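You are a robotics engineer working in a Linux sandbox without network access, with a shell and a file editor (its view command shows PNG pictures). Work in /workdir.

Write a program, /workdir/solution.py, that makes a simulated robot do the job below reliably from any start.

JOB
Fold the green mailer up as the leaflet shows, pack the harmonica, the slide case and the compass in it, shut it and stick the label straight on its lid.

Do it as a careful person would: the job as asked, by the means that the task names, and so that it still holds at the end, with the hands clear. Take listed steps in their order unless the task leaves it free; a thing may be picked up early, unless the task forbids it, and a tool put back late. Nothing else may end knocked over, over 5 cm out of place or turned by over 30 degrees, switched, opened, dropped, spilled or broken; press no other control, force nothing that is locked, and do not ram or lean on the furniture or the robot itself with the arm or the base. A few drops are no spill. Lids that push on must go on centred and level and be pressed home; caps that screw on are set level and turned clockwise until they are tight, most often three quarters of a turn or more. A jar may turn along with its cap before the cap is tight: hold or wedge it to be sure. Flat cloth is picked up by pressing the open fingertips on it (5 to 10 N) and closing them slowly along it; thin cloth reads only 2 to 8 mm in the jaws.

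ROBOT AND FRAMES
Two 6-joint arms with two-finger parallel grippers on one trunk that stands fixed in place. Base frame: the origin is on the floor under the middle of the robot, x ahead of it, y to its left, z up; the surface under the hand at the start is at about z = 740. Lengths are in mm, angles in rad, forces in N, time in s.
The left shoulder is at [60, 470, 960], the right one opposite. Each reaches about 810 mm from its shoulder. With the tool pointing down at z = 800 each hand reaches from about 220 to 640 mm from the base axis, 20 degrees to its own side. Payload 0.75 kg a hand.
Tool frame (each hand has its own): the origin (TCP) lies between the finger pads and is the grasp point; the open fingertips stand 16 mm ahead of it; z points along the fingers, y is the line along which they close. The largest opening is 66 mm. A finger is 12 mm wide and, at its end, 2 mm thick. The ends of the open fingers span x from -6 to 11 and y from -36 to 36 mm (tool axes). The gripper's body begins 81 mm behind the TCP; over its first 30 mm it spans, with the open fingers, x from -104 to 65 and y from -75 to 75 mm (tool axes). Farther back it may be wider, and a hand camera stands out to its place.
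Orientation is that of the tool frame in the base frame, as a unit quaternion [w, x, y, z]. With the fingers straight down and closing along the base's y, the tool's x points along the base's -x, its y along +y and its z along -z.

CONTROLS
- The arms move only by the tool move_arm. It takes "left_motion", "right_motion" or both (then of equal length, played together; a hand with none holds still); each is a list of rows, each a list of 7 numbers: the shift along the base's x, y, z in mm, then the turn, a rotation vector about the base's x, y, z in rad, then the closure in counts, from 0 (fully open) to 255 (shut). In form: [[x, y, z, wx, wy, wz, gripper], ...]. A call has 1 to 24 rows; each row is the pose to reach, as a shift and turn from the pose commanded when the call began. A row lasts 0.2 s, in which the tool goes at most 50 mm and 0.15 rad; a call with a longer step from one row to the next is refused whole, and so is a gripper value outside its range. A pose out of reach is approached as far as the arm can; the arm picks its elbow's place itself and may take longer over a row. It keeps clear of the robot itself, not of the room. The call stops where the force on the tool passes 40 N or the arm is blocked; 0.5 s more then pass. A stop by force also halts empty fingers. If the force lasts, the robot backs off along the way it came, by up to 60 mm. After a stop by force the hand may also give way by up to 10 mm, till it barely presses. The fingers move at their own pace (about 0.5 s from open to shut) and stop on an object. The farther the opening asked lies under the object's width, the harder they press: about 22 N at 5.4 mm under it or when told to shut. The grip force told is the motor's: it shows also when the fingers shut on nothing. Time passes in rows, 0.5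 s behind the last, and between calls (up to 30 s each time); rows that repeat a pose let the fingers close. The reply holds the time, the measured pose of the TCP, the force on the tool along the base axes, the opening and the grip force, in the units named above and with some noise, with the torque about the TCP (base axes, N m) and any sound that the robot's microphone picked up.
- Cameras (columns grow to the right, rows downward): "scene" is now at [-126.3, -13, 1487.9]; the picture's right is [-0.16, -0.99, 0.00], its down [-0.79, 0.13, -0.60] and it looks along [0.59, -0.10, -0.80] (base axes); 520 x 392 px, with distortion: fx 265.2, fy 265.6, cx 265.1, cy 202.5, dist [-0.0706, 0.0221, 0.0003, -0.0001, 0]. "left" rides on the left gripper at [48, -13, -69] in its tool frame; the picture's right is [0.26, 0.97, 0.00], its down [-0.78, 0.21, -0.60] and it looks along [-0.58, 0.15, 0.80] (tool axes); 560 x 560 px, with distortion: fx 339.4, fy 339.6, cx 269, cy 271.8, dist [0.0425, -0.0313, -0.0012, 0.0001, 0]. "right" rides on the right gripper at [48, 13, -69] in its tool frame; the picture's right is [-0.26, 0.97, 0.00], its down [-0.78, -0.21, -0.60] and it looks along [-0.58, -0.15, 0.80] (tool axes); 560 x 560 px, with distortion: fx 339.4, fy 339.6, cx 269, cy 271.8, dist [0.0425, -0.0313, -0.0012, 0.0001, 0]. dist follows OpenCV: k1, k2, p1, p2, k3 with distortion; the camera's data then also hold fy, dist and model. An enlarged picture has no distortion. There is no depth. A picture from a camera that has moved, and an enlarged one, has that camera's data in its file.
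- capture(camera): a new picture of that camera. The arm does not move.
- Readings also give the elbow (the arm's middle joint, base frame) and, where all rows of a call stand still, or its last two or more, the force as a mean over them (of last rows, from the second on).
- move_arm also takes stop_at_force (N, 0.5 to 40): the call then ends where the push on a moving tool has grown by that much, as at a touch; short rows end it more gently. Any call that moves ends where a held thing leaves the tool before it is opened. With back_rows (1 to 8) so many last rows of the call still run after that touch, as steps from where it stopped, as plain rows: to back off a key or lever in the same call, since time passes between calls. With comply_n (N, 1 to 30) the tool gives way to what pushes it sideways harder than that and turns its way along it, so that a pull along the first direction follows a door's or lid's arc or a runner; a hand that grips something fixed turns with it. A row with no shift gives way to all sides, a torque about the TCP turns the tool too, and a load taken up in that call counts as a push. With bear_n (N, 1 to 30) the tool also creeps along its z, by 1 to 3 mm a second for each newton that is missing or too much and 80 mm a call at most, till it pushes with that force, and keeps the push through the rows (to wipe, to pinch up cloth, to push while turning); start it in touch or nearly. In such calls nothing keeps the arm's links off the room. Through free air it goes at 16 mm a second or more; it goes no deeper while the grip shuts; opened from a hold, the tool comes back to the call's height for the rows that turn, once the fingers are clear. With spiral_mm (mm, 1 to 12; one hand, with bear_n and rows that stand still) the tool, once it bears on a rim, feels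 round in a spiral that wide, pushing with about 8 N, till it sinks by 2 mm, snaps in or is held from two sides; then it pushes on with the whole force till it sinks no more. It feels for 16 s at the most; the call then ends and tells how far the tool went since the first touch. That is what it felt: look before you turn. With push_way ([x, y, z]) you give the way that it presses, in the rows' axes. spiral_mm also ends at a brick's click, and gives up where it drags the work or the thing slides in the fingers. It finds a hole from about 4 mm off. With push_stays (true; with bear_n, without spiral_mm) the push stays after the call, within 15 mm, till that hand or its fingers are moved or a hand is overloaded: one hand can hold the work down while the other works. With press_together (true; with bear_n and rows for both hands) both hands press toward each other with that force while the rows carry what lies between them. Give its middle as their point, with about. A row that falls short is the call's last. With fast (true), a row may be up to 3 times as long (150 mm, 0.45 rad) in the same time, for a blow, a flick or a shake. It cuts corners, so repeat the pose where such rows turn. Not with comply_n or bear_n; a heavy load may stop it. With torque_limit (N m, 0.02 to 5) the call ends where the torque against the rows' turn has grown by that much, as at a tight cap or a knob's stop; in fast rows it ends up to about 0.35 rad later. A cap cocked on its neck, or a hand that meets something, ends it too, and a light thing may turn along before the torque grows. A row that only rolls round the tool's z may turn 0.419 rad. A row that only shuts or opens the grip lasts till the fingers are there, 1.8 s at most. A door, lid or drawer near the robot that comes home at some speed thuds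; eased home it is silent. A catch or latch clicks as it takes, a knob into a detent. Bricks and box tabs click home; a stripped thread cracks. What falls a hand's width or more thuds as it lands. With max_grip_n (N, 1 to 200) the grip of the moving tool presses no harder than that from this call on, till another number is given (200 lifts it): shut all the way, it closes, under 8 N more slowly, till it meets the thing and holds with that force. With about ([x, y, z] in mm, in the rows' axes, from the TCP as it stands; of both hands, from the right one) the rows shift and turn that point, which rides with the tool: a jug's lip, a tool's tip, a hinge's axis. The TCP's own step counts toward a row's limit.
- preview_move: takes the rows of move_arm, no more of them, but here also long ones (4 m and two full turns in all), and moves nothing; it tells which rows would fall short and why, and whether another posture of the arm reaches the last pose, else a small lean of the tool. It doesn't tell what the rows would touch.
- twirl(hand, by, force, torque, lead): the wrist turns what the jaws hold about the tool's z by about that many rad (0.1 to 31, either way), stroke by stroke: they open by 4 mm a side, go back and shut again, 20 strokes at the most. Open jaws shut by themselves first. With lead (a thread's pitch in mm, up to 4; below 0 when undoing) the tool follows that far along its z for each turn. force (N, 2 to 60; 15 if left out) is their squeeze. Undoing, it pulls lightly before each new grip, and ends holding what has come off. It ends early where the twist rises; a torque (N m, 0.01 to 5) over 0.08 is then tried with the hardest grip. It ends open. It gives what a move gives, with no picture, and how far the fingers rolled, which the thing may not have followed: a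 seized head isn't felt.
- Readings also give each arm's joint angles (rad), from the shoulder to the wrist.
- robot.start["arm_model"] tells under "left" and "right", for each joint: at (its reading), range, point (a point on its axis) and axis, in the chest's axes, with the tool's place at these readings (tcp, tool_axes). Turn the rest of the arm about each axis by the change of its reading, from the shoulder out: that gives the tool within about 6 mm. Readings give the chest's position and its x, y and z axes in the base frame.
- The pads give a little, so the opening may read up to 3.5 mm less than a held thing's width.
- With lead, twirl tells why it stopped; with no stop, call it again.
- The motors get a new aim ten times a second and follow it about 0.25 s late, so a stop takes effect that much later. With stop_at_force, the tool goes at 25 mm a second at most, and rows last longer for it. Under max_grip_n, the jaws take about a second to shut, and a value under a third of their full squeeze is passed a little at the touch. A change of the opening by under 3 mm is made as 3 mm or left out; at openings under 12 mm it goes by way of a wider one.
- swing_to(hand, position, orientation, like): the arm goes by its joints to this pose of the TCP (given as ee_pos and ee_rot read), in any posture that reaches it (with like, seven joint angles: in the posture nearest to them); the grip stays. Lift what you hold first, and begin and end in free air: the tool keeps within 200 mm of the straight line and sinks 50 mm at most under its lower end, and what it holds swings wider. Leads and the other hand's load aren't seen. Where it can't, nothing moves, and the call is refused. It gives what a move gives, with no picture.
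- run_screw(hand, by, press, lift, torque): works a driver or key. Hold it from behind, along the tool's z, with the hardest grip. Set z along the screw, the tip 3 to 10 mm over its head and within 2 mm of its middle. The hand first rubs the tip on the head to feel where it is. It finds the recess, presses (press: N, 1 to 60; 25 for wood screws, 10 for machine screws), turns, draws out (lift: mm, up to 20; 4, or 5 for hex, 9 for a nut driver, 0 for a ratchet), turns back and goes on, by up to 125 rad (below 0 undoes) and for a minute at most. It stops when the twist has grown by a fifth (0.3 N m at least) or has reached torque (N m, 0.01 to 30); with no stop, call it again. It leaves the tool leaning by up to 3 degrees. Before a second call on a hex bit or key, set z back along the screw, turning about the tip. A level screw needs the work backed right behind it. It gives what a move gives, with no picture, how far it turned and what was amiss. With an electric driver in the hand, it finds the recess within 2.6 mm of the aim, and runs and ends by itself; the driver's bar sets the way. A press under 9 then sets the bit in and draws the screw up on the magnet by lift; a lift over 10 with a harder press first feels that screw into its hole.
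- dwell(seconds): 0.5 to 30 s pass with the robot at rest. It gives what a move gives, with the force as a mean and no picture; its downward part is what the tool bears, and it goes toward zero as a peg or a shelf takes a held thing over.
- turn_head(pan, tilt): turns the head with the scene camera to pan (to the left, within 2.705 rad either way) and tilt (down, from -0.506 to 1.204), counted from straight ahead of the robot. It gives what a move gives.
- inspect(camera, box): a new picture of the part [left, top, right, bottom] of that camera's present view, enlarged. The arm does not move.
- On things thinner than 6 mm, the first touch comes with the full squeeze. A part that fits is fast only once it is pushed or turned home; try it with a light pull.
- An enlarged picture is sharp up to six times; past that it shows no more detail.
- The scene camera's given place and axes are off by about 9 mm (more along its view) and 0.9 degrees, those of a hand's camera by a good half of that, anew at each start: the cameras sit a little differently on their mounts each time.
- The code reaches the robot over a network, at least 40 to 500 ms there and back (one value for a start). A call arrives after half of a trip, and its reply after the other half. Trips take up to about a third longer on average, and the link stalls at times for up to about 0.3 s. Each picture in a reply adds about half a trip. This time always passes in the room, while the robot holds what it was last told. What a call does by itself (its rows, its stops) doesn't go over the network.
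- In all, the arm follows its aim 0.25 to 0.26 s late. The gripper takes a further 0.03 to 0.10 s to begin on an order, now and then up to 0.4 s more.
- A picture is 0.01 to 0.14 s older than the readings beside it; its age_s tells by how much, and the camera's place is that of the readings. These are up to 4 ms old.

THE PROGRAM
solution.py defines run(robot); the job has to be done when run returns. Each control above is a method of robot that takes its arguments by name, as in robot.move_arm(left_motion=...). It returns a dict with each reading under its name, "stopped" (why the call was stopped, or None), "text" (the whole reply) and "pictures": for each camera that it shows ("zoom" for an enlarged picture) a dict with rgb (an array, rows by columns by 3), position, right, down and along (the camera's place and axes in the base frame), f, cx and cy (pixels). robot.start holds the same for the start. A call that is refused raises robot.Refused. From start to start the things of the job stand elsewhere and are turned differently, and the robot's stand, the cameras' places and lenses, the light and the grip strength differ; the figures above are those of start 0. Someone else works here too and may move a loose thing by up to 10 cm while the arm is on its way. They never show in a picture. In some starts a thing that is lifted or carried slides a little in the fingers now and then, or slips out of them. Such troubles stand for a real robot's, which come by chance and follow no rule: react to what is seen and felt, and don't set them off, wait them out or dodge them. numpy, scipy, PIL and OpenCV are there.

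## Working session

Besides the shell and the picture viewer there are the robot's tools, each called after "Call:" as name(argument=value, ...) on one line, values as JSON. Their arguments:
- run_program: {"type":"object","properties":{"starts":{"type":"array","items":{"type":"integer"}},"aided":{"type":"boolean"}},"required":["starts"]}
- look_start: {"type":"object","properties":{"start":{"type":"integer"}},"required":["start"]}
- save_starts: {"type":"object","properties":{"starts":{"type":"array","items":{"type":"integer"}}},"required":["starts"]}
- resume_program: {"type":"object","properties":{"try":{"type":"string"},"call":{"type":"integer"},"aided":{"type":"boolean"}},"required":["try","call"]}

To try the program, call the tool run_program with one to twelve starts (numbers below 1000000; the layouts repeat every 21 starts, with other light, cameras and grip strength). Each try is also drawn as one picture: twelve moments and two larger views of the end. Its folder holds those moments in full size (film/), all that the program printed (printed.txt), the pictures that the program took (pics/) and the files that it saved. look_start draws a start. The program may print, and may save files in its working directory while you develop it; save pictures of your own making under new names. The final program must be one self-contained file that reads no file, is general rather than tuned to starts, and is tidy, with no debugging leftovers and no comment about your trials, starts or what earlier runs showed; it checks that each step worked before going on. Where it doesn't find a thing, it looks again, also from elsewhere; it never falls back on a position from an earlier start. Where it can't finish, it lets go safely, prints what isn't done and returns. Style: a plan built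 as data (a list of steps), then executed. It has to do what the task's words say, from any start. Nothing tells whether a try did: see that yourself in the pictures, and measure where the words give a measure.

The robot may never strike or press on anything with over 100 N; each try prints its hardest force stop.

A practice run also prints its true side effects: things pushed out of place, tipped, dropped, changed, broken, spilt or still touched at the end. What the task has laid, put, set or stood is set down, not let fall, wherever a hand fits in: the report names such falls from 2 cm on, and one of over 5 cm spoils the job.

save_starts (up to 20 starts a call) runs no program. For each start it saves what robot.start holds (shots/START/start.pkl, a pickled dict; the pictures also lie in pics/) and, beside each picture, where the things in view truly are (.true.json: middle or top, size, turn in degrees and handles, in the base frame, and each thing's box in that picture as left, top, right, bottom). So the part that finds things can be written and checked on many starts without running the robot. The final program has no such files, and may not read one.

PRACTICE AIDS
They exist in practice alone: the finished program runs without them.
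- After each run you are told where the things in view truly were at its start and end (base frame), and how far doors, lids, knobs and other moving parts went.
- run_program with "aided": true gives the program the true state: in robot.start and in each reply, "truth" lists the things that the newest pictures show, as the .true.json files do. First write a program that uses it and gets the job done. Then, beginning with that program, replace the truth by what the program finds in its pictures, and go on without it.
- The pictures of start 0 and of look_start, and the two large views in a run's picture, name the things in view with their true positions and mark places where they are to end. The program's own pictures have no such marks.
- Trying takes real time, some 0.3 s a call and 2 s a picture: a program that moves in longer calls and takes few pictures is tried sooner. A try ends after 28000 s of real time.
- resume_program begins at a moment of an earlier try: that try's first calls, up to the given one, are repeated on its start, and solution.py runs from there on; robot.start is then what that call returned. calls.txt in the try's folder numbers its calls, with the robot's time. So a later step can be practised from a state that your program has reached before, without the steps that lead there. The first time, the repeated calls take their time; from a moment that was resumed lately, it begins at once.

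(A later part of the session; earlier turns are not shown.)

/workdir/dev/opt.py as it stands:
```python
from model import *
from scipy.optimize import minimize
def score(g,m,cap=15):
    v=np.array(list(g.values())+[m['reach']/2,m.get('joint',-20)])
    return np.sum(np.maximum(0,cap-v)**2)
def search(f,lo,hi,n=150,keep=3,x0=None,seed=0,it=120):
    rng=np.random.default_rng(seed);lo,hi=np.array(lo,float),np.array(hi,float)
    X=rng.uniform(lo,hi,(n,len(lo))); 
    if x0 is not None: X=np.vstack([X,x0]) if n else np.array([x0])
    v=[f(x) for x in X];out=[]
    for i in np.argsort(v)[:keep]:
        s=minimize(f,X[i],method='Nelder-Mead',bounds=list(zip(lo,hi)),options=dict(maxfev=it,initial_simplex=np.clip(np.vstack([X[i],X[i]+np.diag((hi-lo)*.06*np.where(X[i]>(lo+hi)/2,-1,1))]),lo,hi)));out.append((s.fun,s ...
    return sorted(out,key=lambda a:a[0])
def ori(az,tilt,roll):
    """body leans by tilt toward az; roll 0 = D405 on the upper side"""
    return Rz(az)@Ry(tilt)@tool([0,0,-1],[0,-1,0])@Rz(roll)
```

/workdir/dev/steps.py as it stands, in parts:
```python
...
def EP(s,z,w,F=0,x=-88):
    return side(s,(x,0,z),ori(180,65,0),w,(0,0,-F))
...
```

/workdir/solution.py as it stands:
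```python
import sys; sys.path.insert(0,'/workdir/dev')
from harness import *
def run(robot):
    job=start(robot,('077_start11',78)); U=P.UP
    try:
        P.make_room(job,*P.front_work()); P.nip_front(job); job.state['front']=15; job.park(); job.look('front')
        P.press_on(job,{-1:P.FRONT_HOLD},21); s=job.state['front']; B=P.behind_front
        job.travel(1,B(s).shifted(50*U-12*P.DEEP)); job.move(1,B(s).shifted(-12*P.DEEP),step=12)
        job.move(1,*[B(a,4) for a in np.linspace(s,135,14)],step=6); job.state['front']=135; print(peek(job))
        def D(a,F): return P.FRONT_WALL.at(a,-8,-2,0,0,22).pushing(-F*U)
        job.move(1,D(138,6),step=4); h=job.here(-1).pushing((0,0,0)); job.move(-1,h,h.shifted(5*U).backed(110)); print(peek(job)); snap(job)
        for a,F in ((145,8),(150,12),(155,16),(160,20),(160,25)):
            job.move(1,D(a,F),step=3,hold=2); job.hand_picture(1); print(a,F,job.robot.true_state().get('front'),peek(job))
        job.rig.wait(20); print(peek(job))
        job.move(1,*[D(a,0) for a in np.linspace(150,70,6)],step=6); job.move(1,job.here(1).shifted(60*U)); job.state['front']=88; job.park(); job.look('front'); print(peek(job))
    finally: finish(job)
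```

```bash
cd /workdir
for r in 045 046 047 048; do echo "== $r"; tail -n +5 runs/${r}_start11/solution.py | cut -c1-200; cut -c1-150 runs/${r}_start11/printed.txt | grep -v "^[0-9]*  box" | head -24; done; sed -n 202,213p dev/steps.py; sed -n 261,273p dev/steps.py
```

```text
== 045
    try:
        roll5(g,1)
    finally: g.save()
  [249] stopped in row 9 (right hand): the held thing left the tool
252 35 box 371,23,741,-91/0 F=86 ro=90 rt=99 ri=51
  [253] stopped in row 3 (right hand): the held thing left the tool
256 w24 box 370,24,741,-91/0 F=86 ro=89 rt=89 ri=74
258 shut box 371,25,742,-91/0 ro=90 rt=70 ri=110
260 up box 371,24,743,-91/1 ro=90 rt=69 ri=111
== 046
    h='right'
    def L(z,w,F=0,grip=None,lam=0): return V(1,100,z,lam,w,(0,0,-F),grip=grip,outer=True)
    try:
        mv(g,h,L(14,10,3,0),v=2); peek(g,'relax')
        for w in (9,12,16,26):
            mv(g,h,L(14,w,3),hold=2); say(g,'w%d'%w,h)
        peek(g)
    finally: g.save()
262 relax box 370,23,741,-92/0 ro=90 rt=69 ri=111
263 w9 box 370,20,741,-92/0 ro=90 rt=70 ri=110 | r w9/17 e[-0.1 -1.  -1.1] f[-3  2  7]
264 w12 box 370,18,741,-92/0 ro=90 rt=70 ri=106 | r w13/5 e[ 1.6 -0.6 -2.1] f[ 5 -1  8]
265 w16 box 370,18,741,-92/0 ro=90 rt=70 ri=106 | r w16/0 e[ 2.4 -2.3 -4.9] f[ 7 -4  1]
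266 w26 box 370,18,742,-92/0 ro=90 rt=70 ri=106 | r w26/0 e[ 2.7 -1.8 -4.9] f[ 7 -5  2]
== 047
    h='right'
    def L(z,w,F=0,grip=None,lam=0,x=100): return V(1,x,z,lam,w,(0,0,-F),grip=grip,outer=True)
    try:
        mv(g,h,L(14,40,x=112),L(110,40,x=112),v=15); park(g,h); peek(g,'r off')
        shift(g,'left',Z*80); park(g,'left'); peek(g,'l off'); wait(g,10); peek(g,'later')
        g.look(W(g,90,0,30),90)
    finally: g.save()
270 r off box 370,18,742,-92/0 F=87 lfe=72 B=92 lbe=66
273 l off box 370,19,741,-91/0 lfe=71 rfe=83 ro=52 rt=53 ri=64
275 later box 370,19,741,-91/0 lfe=71 rfe=83 ro=52 rt=53 ri=64
== 048
    h='right'
    def L(z,w,F=0,grip=None,lam=0,x=100): return V(1,x,z,lam,w,(0,0,-F),grip=grip,outer=True)
    try:
        mv(g,h,L(19,26),L(19,16),v=2); say(g,'w16',h)
        for n in (3,5,8):
            mv(g,h,L(19,10,grip=0),hold=10,max_grip_n=n); say(g,'n%d'%n,h); peek(g); wait(g,4); peek(g)
        mv(g,h,L(19,10,8,grip=0),hold=3); say(g,'down',h); peek(g)
        mv(g,h,L(19,10,3,grip=0,lam=-14),hold=3,w=.03); say(g,'roll',h); peek(g)
    finally: g.save()
268 w16 box 372,20,744,-91/1 F=87 ro=90 rt=70 ri=105 | r w16/1 e[ 0.5 -0.5 -2.5] f[-6  4 -3]
269 n3 box 372,19,744,-91/2 ro=90 rt=70 ri=110 | r w9/10 e[ 1.  -0.2 -1.3] f[-7  4  0]
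273 n5 box 372,19,745,-91/2 ro=90 rt=70 ri=110 | r w9/11 e[ 1.3 -0.1 -0.1] f[-4  2 -3]
277 n8 box 372,19,745,-91/2 lo=2 ro=90 rt=70 ri=110 | r w9/10 e[1.4 0.  1.2] f[-3  1 -3]
281 down box 371,18,741,-92/0 ro=90 rt=73 ri=108 | r w9/10 e[ 3.5 -2.3 -6.9] f[-6  4  8]
  [283] heard: click, click
283 roll box 372,19,744,-92/1 ro=90 rt=80 ri=101 | r w16/9 e[ 4.3  0.3 -2.9] f[12 -5  5]
def roll3(g,s):
    h,o=hands(s); I=(-2,0,0)
    def L(x,z,lam,w,F=I,grip=None): return V(s,x,z,lam,w,F,grip=grip,outer=True)
    fly(g,h,*V(s,210,130,12,40)[:2]); sync(g)
    mv(g,h,V(s,210,110,12,40),V(s,205,65,12,40),v=20)
    mv(g,h,V(s,165,70,14,50,I),V(s,135,80,17,60,I),V(s,105,83,20,66,I),v=9); peek(g,'b')
    mv(g,h,V(s,80,80,22,66,I),V(s,64,72,22,62,I),v=6); peek(g,'c')
    mv(g,h,V(s,61,60,20,54,I),L(101,37,16,42),v=5); peek(g,'d'); say(g,'',h)
    mv(g,h,L(101,34,8,36),L(101,30,2,30),v=4,w=.05); peek(g,'0'); say(g,'',h)
    mv(g,h,L(100,24,0,20,(0,0,-2)),v=2); peek(g,'w20'); say(g,'',h)
    mv(g,h,L(100,22,0,10,(0,0,-4),grip=0),v=2,hold=3,max_grip_n=15); peek(g,'shut'); say(g,'',h)
    mv(g,h,L(100,22,0,10,(0,0,-8),grip=0),v=2,hold=5,max_grip_n=200); peek(g,'hard'); say(g,'',h)
def roll6(g,s):
    h,o=hands(s); I=(-2,0,0)
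    def L(x,z,lam,w,F=I,grip=None): return V(s,x,z,lam,w,F,grip=grip,outer=True)
    mv(g,h,V(s,215,75,16,30),V(s,205,65,12,40),v=20); sync(g)
    mv(g,h,V(s,165,70,14,50,I),V(s,135,80,17,60,I),V(s,105,83,20,66,I),v=9); peek(g,'b')
    mv(g,h,V(s,80,80,22,66,I),V(s,64,72,22,62,I),v=6); peek(g,'c')
    mv(g,h,V(s,61,60,20,54,I),L(101,37,16,48),v=5); peek(g,'d'); say(g,'',h)
    mv(g,h,L(101,28,10,46),L(101,20,6,42),L(101,13,5,35),v=4,w=.05); peek(g,'35'); say(g,'',h)
    mv(g,h,L(100,14,5,24,(0,0,0)),v=2); peek(g,'w24')
    mv(g,h,L(100,16,5,12,(0,0,0),grip=0),v=2,hold=5,max_grip_n=200); peek(g,'shut'); say(g,'',h)
    mv(g,h,L(100,16,5,10,(0,0,-8),0),hold=2); peek(g,'down')
    for lam in (-2,-8,-14):
        r=mv(g,h,L(100,16,lam,10,(0,0,-8),0),hold=1,w=.03); say(g,'roll %d'%lam,h); peek(g)
```

```bash
cd /workdir; ls; ls src dev; wc -l src/*
```

```text
dev
pics
runs
shots
solution.py
src
start0
dev:
__pycache__
blank.py
body.py
build.py
ca.py
cal.pkl
cal1.py
cal2.py
cb.py
cc.py
cd.py
core.py
data.py
dry.py
ed.py
fb.py
gap.py
geo.py
harness.py
kin.py
lg.py
logs.py
model.py
opt.py
plot.py
prog.py
rect.py
rig.py
sheet.py
steps.py
sv1.py
sv2.py
t1.py
t2.py
t3.py
t4.py
t5.py
t6.py
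t7.py
td.py
te.py
tf.py
tj.py
top.py
tr.sh
tv.py
tv2.py
zooms.pkl

src:
00_head.py
10_mailer.py
20_arms.py
30_vision.py
35_calibration.py
40_things.py
50_job.py
55_survey.py
60_handling.py
65_walls.py
90_plan.py
   84 src/00_head.py
  102 src/10_mailer.py
  356 src/20_arms.py
  146 src/30_vision.py
   94 src/35_calibration.py
  139 src/40_things.py
  132 src/50_job.py
   54 src/55_survey.py
  128 src/60_handling.py
  190 src/65_walls.py
   46 src/90_plan.py
 1471 total
```

```bash
cd /workdir; cat src/00_head.py src/10_mailer.py src/20_arms.py
```

```text
"""Fold the green mailer, pack it, shut it and label it.

The job is the list PLAN at the end of this file. Lengths are in mm, forces in N; angles are in
degrees, except joint angles and the yaw of a pose (rad). A pose is (x, y, yaw) on the table.
The mailer's frame has its origin under the middle of its floor, x to the right, y towards the
lid and z up. Hand targets are poses of the fingertips.
"""
import re
from collections import namedtuple

import cv2
import numpy as np
from scipy.ndimage import map_coordinates
from scipy.optimize import least_squares
from scipy.sparse.csgraph import dijkstra
from scipy.spatial import cKDTree
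from scipy.spatial.transform import Rotation

TABLE = 740.0
UP = np.array([0, 0, 1.0])
LEFT, RIGHT = -1, 1
HAND = {LEFT: "left", RIGHT: "right"}


class Failed(Exception):
    """A step did not have its effect."""


# ---------------------------------------------------------------- rotations and frames

def unit(v):
    return np.asarray(v, float) / np.linalg.norm(v)


def spin(vector):
    """The rotation matrix of a rotation vector."""
    return cv2.Rodrigues(np.array(vector, float))[0]


def turn_between(start, end):
    return Rotation.from_matrix(end @ start.T).as_rotvec()


def rot_x(degrees):
    return spin([np.radians(degrees), 0, 0])


def rot_y(degrees):
    return spin([0, np.radians(degrees), 0])


def rot_z(degrees):
    return spin([0, 0, np.radians(degrees)])


def cos_sin(degrees):
    return np.cos(np.radians(degrees)), np.sin(np.radians(degrees))


def tool_axes(fingers, jaws):
    """The orientation whose fingers point one way and close along another."""
    z = unit(fingers)
    y = unit(np.asarray(jaws, float) - z * np.dot(jaws, z))
    return np.c_[np.cross(y, z), y, z]


def frame(pose):
    return spin([0, 0, pose[2]]), np.array([pose[0], pose[1], TABLE])


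def to_world(pose, points):
    rot, origin = frame(pose)
    return np.asarray(points, float) @ rot.T + origin


def to_local(pose, points):
    rot, origin = frame(pose)
    return (np.asarray(points, float) - origin) @ rot


def lattice(xs, ys, zs):
    return np.stack(np.meshgrid(xs, ys, zs, indexing="ij"), -1).reshape(-1, 3).astype(float)


# ---------------------------------------------------------------- the mailer as a hinged model

CARD = 2.8
Panel = namedtuple("Panel", "parent hinge outward outline")


def part(side, name):
    return HAND[side] + " " + name


def make_panels():
    def square(x0, x1, y0, y1):
        return [(x0, y0), (x1, y0), (x1, y1), (x0, y1)]

    flap = [(83, 224.5), (83, 254), (81, 263.5), (76, 271), (68.5, 276), (59, 278)]
    ear = [(95, 60.5), (148, 61), (148, 97.8), (122.5, 111.8), (95, 113.8)]
    wing = [(87, 118), (96, 118.5), (105, 123.5), (126, 147.5), (137, 164), (137, 201.5), (87, 219)]
    panels = {
        "floor": Panel(None, None, None, square(-98, 98, -56.5, 56.5)),
        "front": Panel("floor", (0, -56.5), (0, -1), square(-96, 96, -115.3, -56.5)),
        "back": Panel("floor", (0, 56.5), (0, 1), square(-96, 96, 56.5, 115)),
        "lid": Panel("back", (0, 115), (0, 1), square(-88, 88, 115, 224.5)),
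        "flap": Panel("lid", (0, 224.5), (0, 1), flap + [(-x, y) for x, y in flap[::-1]]),
    }
    for s in HAND:
        for name, parent, hinge, outline in (
                ("front ear", "front", 95, [(x, -y) for x, y in ear]),
                ("back ear", "back", 95, ear),
                ("outer", "floor", 98.2, square(98.2, 156.2, -58, 58)),
                ("rim", part(s, "outer"), 156.2, square(156.2, 163, -54, 54)),
                ("inner", part(s, "rim"), 163, [(163, -54), (220.5, -51), (220.5, 51), (163, 54)]),
                ("wing", "lid", 87, wing)):
            panels[part(s, name)] = Panel(parent, (s * hinge, 0), (s, 0), [(s * x, y) for x, y in outline])
    return {name: p._replace(outline=np.array(p.outline, float)) for name, p in panels.items()}


PANELS = make_panels()
FOLDS = [name.replace("inner", "roll") for name in PANELS if not name.endswith(("floor", "rim"))]


def borders(outline):
    """The corners, next corners and outward normals of a convex outline."""
    ends = np.roll(outline, -1, 0)
    normals = (ends - outline)[:, ::-1] * [1, -1] / np.linalg.norm(ends - outline, axis=1)[:, None]
    return outline, ends, normals * np.sign((outline[0] - outline.mean(0)) @ normals[0])


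def within(outline, points):
    corners, _, normals = borders(outline)
    return (points[:, :2] @ normals.T - (corners * normals).sum(1)).max(1) < 0


def cut_edges(outline):
    """Short pieces (start, end, outward normal) of an outline where no other panel joins it."""
    pieces = []
    for a, b, normal in zip(*borders(outline)):
        stops = np.linspace(a, b, int(np.linalg.norm(b - a) / 8) + 2)
        pieces += [(p, q, normal) for p, q in zip(stops, stops[1:])]
    pieces = np.array(pieces)
    beyond = (pieces[:, 0] + pieces[:, 1]) / 2 + 1.5 * pieces[:, 2]
    return pieces[~np.any([within(p.outline, beyond) for p in PANELS.values()], 0)]


def at_height(points, z):
    return np.concatenate([points, np.full(points.shape[:-1] + (1,), z)], -1)


def fill(outline):
    low, high = outline.min(0) + .5, outline.max(0) - .5
    points = lattice(*[np.linspace(a, b, int((b - a) / 11) + 2) for a, b in zip(low, high)], [CARD / 2])
    return np.vstack([points[within(outline, points)], at_height(outline, CARD / 2)])


CUTS = {name: cut_edges(p.outline) for name, p in PANELS.items()}
FILLS = {name: fill(p.outline) for name, p in PANELS.items()}


def fold_frames(folds):
    """Each panel's (rotation, shift) in the mailer's frame. A side's 'roll' is its rim's and
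    its inner wall's folds together."""
    frames = {"floor": (np.eye(3), np.zeros(3))}
    for name, panel in list(PANELS.items())[1:]:
        rolled = name.endswith(("rim", "inner"))
        angle = folds.get(name.split()[0] + " roll", 0) / 2 if rolled else folds.get(name, 0)
        rot = spin(np.radians(angle) * np.array([panel.outward[1], -panel.outward[0], 0]))
        hinge = np.array([*panel.hinge, CARD / 2])
        outer_rot, shift = frames[panel.parent]
        frames[name] = outer_rot @ rot, outer_rot @ (hinge - rot @ hinge) + shift
    return frames


def on_panel(folds, name, x, y, off=0):
    """Where the point (x, y) of the flat blank lies, off its middle plane towards the inside."""
    rot, shift = fold_frames(folds)[name]
    return rot @ [x, y, CARD / 2 + off] + shift


def card_points(pose, folds):
    return to_world(pose, np.vstack([FILLS[name] @ rot.T + shift
                                     for name, (rot, shift) in fold_frames(folds).items()]))


# ---------------------------------------------------------------- the arms

TIP = np.array([2.5, 0, 16.0])
LINKS = np.array([[0, 0, 0], [59.55, 0, 300], [0, 0, 200], [0, 0, 100], [0, 0, 104.7], [0, 0, 95]])
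JOINT_ENDS = np.array([[-3.05, -1.815, .035, -3.05, -1.83, -3.05], [3.05, 1.222, 3.1, 3.05, 2.199, 3.05]])
JOINT_STIFFNESS = np.array([100, 265, 227, 60, 210, 60.0])
DOWN = np.diag([-1.0, 1, -1])
OPEN = 66
Order = namedtuple("Order", "tcp axes width")


class Aim(namedtuple("Aim", "tip axes width force", defaults=(None, (0, 0, 0)))):
    """A pose of the fingertips, the opening (None keeps it) and the force to push with."""

    def shifted(self, by):
        return self._replace(tip=np.add(self.tip, by))

    def backed(self, by):
        return self.shifted(-by * self.axes[:, 2])

    def opened(self, width):
        return self._replace(width=width)

    def pushing(self, force):
        return self._replace(force=np.multiply(force, 1.0))

    def mirrored(self, side):
        """An aim that is given for the mailer's right side, for this side."""
        flip = np.array([side, 1, 1])
        return Aim(flip * self.tip, flip[:, None] * self.axes * [1, side, 1], self.width, flip * self.force)

    def based(self, pose):
        rot = frame(pose)[0]
        return Aim(to_world(pose, self.tip), rot @ self.axes, self.width, rot @ self.force)

    def seen_from(self, pose):
        rot = frame(pose)[0]
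        return Aim(to_local(pose, self.tip), rot.T @ self.axes, self.width, rot.T @ self.force)


def shoulder(side):
    return np.array([60, -470 * side, 960.0])


def forward(side, joints):
    """TCP, tool axes, and each joint's point and axis. The joints may be a stack of postures."""
    rot, point, pivots, axes = np.eye(3), shoulder(side) + 0 * joints[..., :3], [], []
    for k, link in enumerate(LINKS):
        axis = np.array([0, 0, side] if k in (0, 3, 5) else [0, 1, 0])
        rot = rot @ Rotation.from_rotvec(joints[..., k, None] * axis).as_matrix()
        pivots.append(point)
        axes.append(rot @ axis)
        point = point + rot @ link
    return point, rot, np.stack(pivots, -2), np.stack(axes, -2)


def postures(side, aim):
    """The joints that reach an aim, with the wrist bent down and with it bent up."""
    wrist = aim.tip - aim.axes @ (TIP + [0, 0, 200]) - shoulder(side)
    upper, fore = np.hypot(59.55, 300), 300
    bend = (wrist @ wrist - upper ** 2 - fore ** 2) / (2 * upper * fore)
    if bend > 1:
        raise Failed("a place is out of reach")
    bend, crank, swivel = np.arccos(bend), np.arctan2(59.55, 300), np.arctan2(wrist[1], wrist[0])
    lift = (np.arctan2(np.hypot(*wrist[:2]), wrist[2])
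            - np.arctan2(fore * np.sin(bend), upper + fore * np.cos(bend)))
    forearm = spin([0, 0, swivel]) @ spin([0, lift + bend, 0])
    a, b, c = Rotation.from_matrix(forearm.T @ aim.axes).as_euler("ZYZ")
    return [np.array([swivel, lift - crank, bend + crank, *angles]) * [side, 1, 1, side, 1, side]
            for angles in ((a, b, c), (a - np.copysign(np.pi, a), -b, c - np.copysign(np.pi, c)))]


def freedom(side, aims, bent_up=False):
    """How many degrees the joints keep from their ends and from a straight wrist along these aims."""
    try:
        joints = np.unwrap([postures(side, aim)[bent_up] for aim in aims], axis=0)
    except Failed:
        return -90
    return np.degrees(min((joints - JOINT_ENDS[0]).min(), (JOINT_ENDS[1] - joints).min(),
                          abs(joints[:, 4]).min(), joints[:, 2].min() - .45))


def joint_lag(side, joints, heading):
    """How far weight and friction leave the joints off their command when they head that way."""
    _, axes, pivots, joint_axes = forward(side, joints)
    centres = np.vstack([.3 * pivots[1] + .7 * pivots[2], (pivots[2:5] + pivots[3:]) / 2,
                         pivots[5] + axes @ [-12, 0, -5]])
    weights = np.outer([.79, .32, .41, .115, .85], -9.81e-3 * UP)
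    upper, fore = (joint_axes[k] @ np.cross(centres[k - 1:] - pivots[k], weights[k - 1:]).sum(0) for k in (1, 2))
    sag = np.array([0, .07 + .145 * upper, .1 * fore, 0, .05, 0])
    friction = np.array([.13, .145 * upper - .09, .55, .15, .25, .2])
    return np.radians(sag - friction * heading)


def tip_slopes(side, joints):
    """How the fingertips shift with each joint, a row each."""
    tcp, axes, pivots, joint_axes = forward(side, joints)
    return np.cross(joint_axes, tcp + axes @ TIP - pivots)


class Arm:
    """One arm: its readings, the errors in them, and what it was last told."""

    def __init__(self, side, reading):
        self.side = side
        self.errors = np.zeros(12)  # six joint offsets, then the turn and the shift of the camera's mount
        self.read(reading)
        self.rest()

    @property
    def offsets(self):
        return self.errors[:6]

    def read(self, reading):
        name = HAND[self.side]
        self.joints = np.delete(reading[name + "_joint angles"], 2)
        self.tcp, self.width = np.array(reading[name + "_ee_pos"]), reading[name + "_width"]
        self.squeeze = reading[name + "_grasp_force"]

    def true_aim(self):
        tcp, axes = forward(self.side, self.joints + self.offsets)[:2]
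        return Aim(self.tcp + tcp - forward(self.side, self.joints)[0] + axes @ TIP, axes, self.width)

    def rest(self):
        self.aim = self.true_aim()
        self.planned, self.heading, self.trim = self.joints, np.zeros(6), np.zeros(6)
        self.order = self.command(self.width)

    def command(self, width):
        joints = self.planned - joint_lag(self.side, self.planned, self.heading) + self.trim
        return Order(*forward(self.side, joints)[:2], width)

    def head_for(self, aim):
        """The command under which the soft joints bring the fingertips to the aim and push there."""
        joints = min(postures(self.side, aim), key=lambda q: abs(q - self.planned).sum()) - self.offsets
        joints += tip_slopes(self.side, joints) @ aim.force / 1000 / JOINT_STIFFNESS
        self.heading = np.clip(self.heading + (joints - self.planned) / np.radians(.08), -1, 1)
        self.aim, self.planned, self.trim = aim, joints, .9 * self.trim
        return self.command(aim.width)

    def correct(self, error):
        """The command that takes this error out of the fingertips' place."""
        slopes = tip_slopes(self.side, self.joints)[:3]
        for k, change in enumerate(-np.linalg.solve(slopes @ slopes.T + 400 * np.eye(3), slopes @ error)):
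            if abs(change) * np.linalg.norm(slopes[k]) < .4:
                continue
            goes_on = self.heading[k] * np.sign(change) > .9
            self.trim[k] = change + (self.trim[k] if goes_on else self.joints[k] - self.planned[k])
            self.heading[k] = np.sign(change)
        return self.command(self.aim.width)


def between(start, end, share):
    """The aim or command part of the way from one to another."""
    return type(start)(*[spin(share * turn_between(a, b)) @ a if np.ndim(a) == 2 else a + share * np.subtract(b, a)
                         for a, b in zip(start, end)])


def in_rows(start, ends, step, turn):
    """Rows that lead all hands through the ends, in steps of at most that length, turn and 3 N."""
    rows = []
    for end in ends:
        sizes = [np.linalg.norm(turn_between(start[s].axes, e.axes)) / turn for s, e in end.items()]
        sizes += [np.linalg.norm(np.subtract(a, b)) / most for s in end
                  for a, b, most in zip(start[s][::3], end[s][::3], (step, 3))]
        count = max(1, int(np.ceil(max(sizes) - 1e-6)))
        rows += [{s: between(start[s], end[s], (k + 1) / count) for s in end} for k in range(count)]
        start = end
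    return rows


class Rig:
    """Both arms, moved by aims in the base frame."""

    def __init__(self, robot):
        self.robot = robot
        self.arms = {side: Arm(side, robot.start) for side in HAND}
        self.hold_still()

    def read(self, reply):
        for arm in self.arms.values():
            arm.read(reply)
        return reply

    def wait(self, seconds):
        self.read(self.robot.dwell(seconds=seconds))

    def set_order(self, arm):
        x, y, z, w = Rotation.from_matrix(arm.order.axes).as_quat()
        return self.read(self.robot.swing_to(hand=HAND[arm.side], position=arm.order.tcp.tolist(),
                                             orientation=np.array([w, x, y, z]).tolist(),
                                             like=np.insert(arm.planned, 2, 0).tolist()))

    def hold_still(self):
        """Command both hands to where they stand, which gives rows a known origin again."""
        for arm in self.arms.values():
            width = arm.order.width
            arm.rest()
            arm.aim, arm.order = arm.aim.opened(width), arm.order._replace(width=width)
            try:
                self.set_order(arm)
            except self.robot.Refused:
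                arm.order = Order(*forward(arm.side, arm.joints)[:2], width)

    def swing(self, side, joints):
        """Go by the joints, through free air, to these true joint angles; by rows where that is refused."""
        arm = self.arms[side]
        arm.planned, arm.trim = joints - arm.offsets, np.zeros(6)
        arm.heading = np.sign(arm.planned - arm.joints)
        tcp, axes = forward(side, joints)[:2]
        before = arm.order
        arm.aim, arm.order = Aim(tcp + axes @ TIP, axes, before.width), arm.command(before.width)
        try:
            stopped = self.set_order(arm)["stopped"]
        except self.robot.Refused:
            goal, arm.order, stopped = arm.order, before, None
            self.play([{side: goal}])
        if stopped:
            self.hold_still()
            raise Failed(stopped)

    def send(self, rows, options):
        motions = {HAND[side] + "_motion": [
            [*(row[side].tcp - arm.order.tcp).tolist(), *turn_between(arm.order.axes, row[side].axes).tolist(),
             int(round(255 * (1 - np.clip(row[side].width / OPEN, 0, 1))))] for row in rows]
            for side, arm in self.arms.items() if side in rows[0]}
        reply = self.read(self.robot.move_arm(**motions, **options))
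        for side, order in rows[-1].items():
            self.arms[side].order = order
        return reply

    def play(self, rows, **options):
        """Send rows of commands and return the replies' text. Card that slides off a finger stops
        a call; the rows then go on."""
        said, stops = "", 0
        while rows:
            orders = {side: arm.order for side, arm in self.arms.items()}
            rows = in_rows(orders, rows, 46, .125)
            far = [k for k, row in enumerate(rows)
                   if any(np.linalg.norm(turn_between(orders[s].axes, row[s].axes)) > 1.3 for s in row)]
            count = min(24, len(rows), *far)
            reply = self.send(rows[:count], options)
            said += reply["text"]
            short = re.search(r"short by ([\d.]+) mm", reply["text"])
            if reply["stopped"] or short:
                plans = {side: dict(vars(arm)) for side, arm in self.arms.items()}
                self.hold_still()
                stops += 1
                harmless = "left the tool" in reply["stopped"] if reply["stopped"] else float(short[1]) < 5
                if stops > 6 or not harmless:
                    raise Failed(reply["stopped"] or "a place is out of reach")
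                for side, arm in self.arms.items():
                    vars(arm).update({key: plans[side][key] for key in ("aim", "planned", "heading", "trim")})
                if reply["stopped"]:
                    count = int(re.search(r"row (\d+)", reply["stopped"])[1]) - 1
                rows = [{**orders, **row} for row in rows]
            rows = rows[count:]
        return said

    def move(self, ways, step=25, turn=.11, hold=0, **options):
        """Lead hands along equally long lists of aims, at step mm and turn rad a row at most."""
        start = {side: self.arms[side].aim for side in ways}
        ends, last = [], start
        for aims in zip(*ways.values()):
            last = {s: a.opened(last[s].width if a.width is None else a.width) for s, a in zip(ways, aims)}
            ends.append(last)
        rows = in_rows(start, ends + ends[-1:] * hold, step, turn)
        orders = [{s: self.arms[s].head_for(aim) for s, aim in row.items()} for row in rows]
        return self.play(orders, **options)

    def settle(self, side):
        """Bring the fingertips to within a millimetre of their aim in free air."""
        arm = self.arms[side]
        for _ in range(3):
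            error = arm.true_aim().tip - arm.aim.tip
            if np.linalg.norm(error) < 1:
                break
            self.play([{side: arm.correct(error)}])


# ---------------------------------------------------------------- ways through free air

HAND_BALLS = np.array([(0, y, -93, 21) for y in range(-60, 61, 20)] + [(0, 0, z, 38) for z in range(-225, -120, 25)]
                      + [(-108, 0, -117, 29), (-85, 0, -117, 29), (-50, 0, -122, 20), (49, 0, -78, 25)])
FINGER_BALLS = np.array([(2.5, 1, 11, 7), (2, 4, -2, 11), (1, 9, -20, 18), (0, 15, -45, 25), (0, 17, -68, 24)])
ROOMY = 25


def hand_balls(width):
    """Balls (x, y, z, radius) in the tool frame that cover a hand."""
    finger = FINGER_BALLS + [0, width / 2, 0, 0]
    return np.vstack([HAND_BALLS, finger, finger * [1, -1, 1, 1]])


def arm_balls(side, joints, width, load=()):
    """Centres and radii of balls that cover an arm and its load in a stack of postures."""
    tcp, axes, pivots, _ = forward(side, joints)
    balls = np.vstack([hand_balls(width), *load])
    shares = np.linspace(0, .85, 7)[:, None]
    forearm = pivots[:, None, 2] * (1 - shares) + pivots[:, None, 4] * shares
    return (np.hstack([tcp[:, None] + balls[:, :3] @ axes.transpose(0, 2, 1), forearm]),
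            np.r_[balls[:, 3], np.full(len(shares), 40)])


def free_room(tree, points):
    """How far points are from the obstacles in the tree and from the robot's trunk."""
    return np.minimum(tree.query(points, distance_upper_bound=80)[0],
                      np.maximum(points[..., 0] - 168, points[..., 2] - 873))


class Router:
    """Finds joint postures that lead one arm clear of the table, the things, the trunk and the other arm."""

    def __init__(self, rig, side, obstacles, load=()):
        self.side, self.arm, self.load = side, rig.arms[side], load
        other = rig.arms[-side]
        centres, self.other_radii = arm_balls(-side, (other.joints + other.offsets)[None], other.width)
        self.other, self.tree = centres[0], cKDTree(obstacles)

    def room(self, joints):
        centres, radii = arm_balls(self.side, joints, self.arm.width, self.load)
        gaps = [free_room(self.tree, centres), centres[..., 2] - TABLE,
                (np.linalg.norm(centres[:, :, None] - self.other, axis=-1) - self.other_radii).min(-1)]
        return (np.min(gaps, 0) - radii).min(1)

    def leg_cost(self, start, end):
        length = np.linalg.norm((end - start) * [1, 1, 1, .4, .5, .3])
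        room = self.room(np.linspace(start, end, int(length / .03) + 2))
        return .1 + length + (np.maximum(0, ROOMY - room) ** 2).sum() / 400 + 30 * (room.min() < 0)

    def stops_near(self, joints):
        tcp, axes = forward(self.side, joints)[:2]
        aim, out = Aim(tcp + axes @ TIP, axes), np.array([0, -self.side, 0])
        for by in (70 * UP, 150 * UP, -80 * axes[:, 2], 60 * UP + 120 * out, 140 * UP + 200 * out):
            if freedom(self.side, [aim.shifted(by)], bool(joints[4] < 0)) > 2:
                yield postures(self.side, aim.shifted(by))[bool(joints[4] < 0)]

    def route(self, goal):
        start = self.arm.joints + self.arm.offsets
        if self.room(np.linspace(start, goal, 40)).min() > ROOMY:
            return [start, goal]
        stops = [start, goal, *self.stops_near(start), *self.stops_near(goal), postures(self.side, home(self.side))[0]]
        costs = np.zeros((len(stops), len(stops)))
        for i, j in zip(*np.triu_indices(len(stops), 1)):
            costs[i, j] = self.leg_cost(stops[i], stops[j])
        before = dijkstra(costs, directed=False, indices=1, return_predecessors=True)[1]
        way = [0]
        while way[-1] != 1:
            way.append(before[way[-1]])
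        return [stops[k] for k in way]


def home(side):
    return Aim(np.array([280, -430.0 * side, 1000]), DOWN)
```

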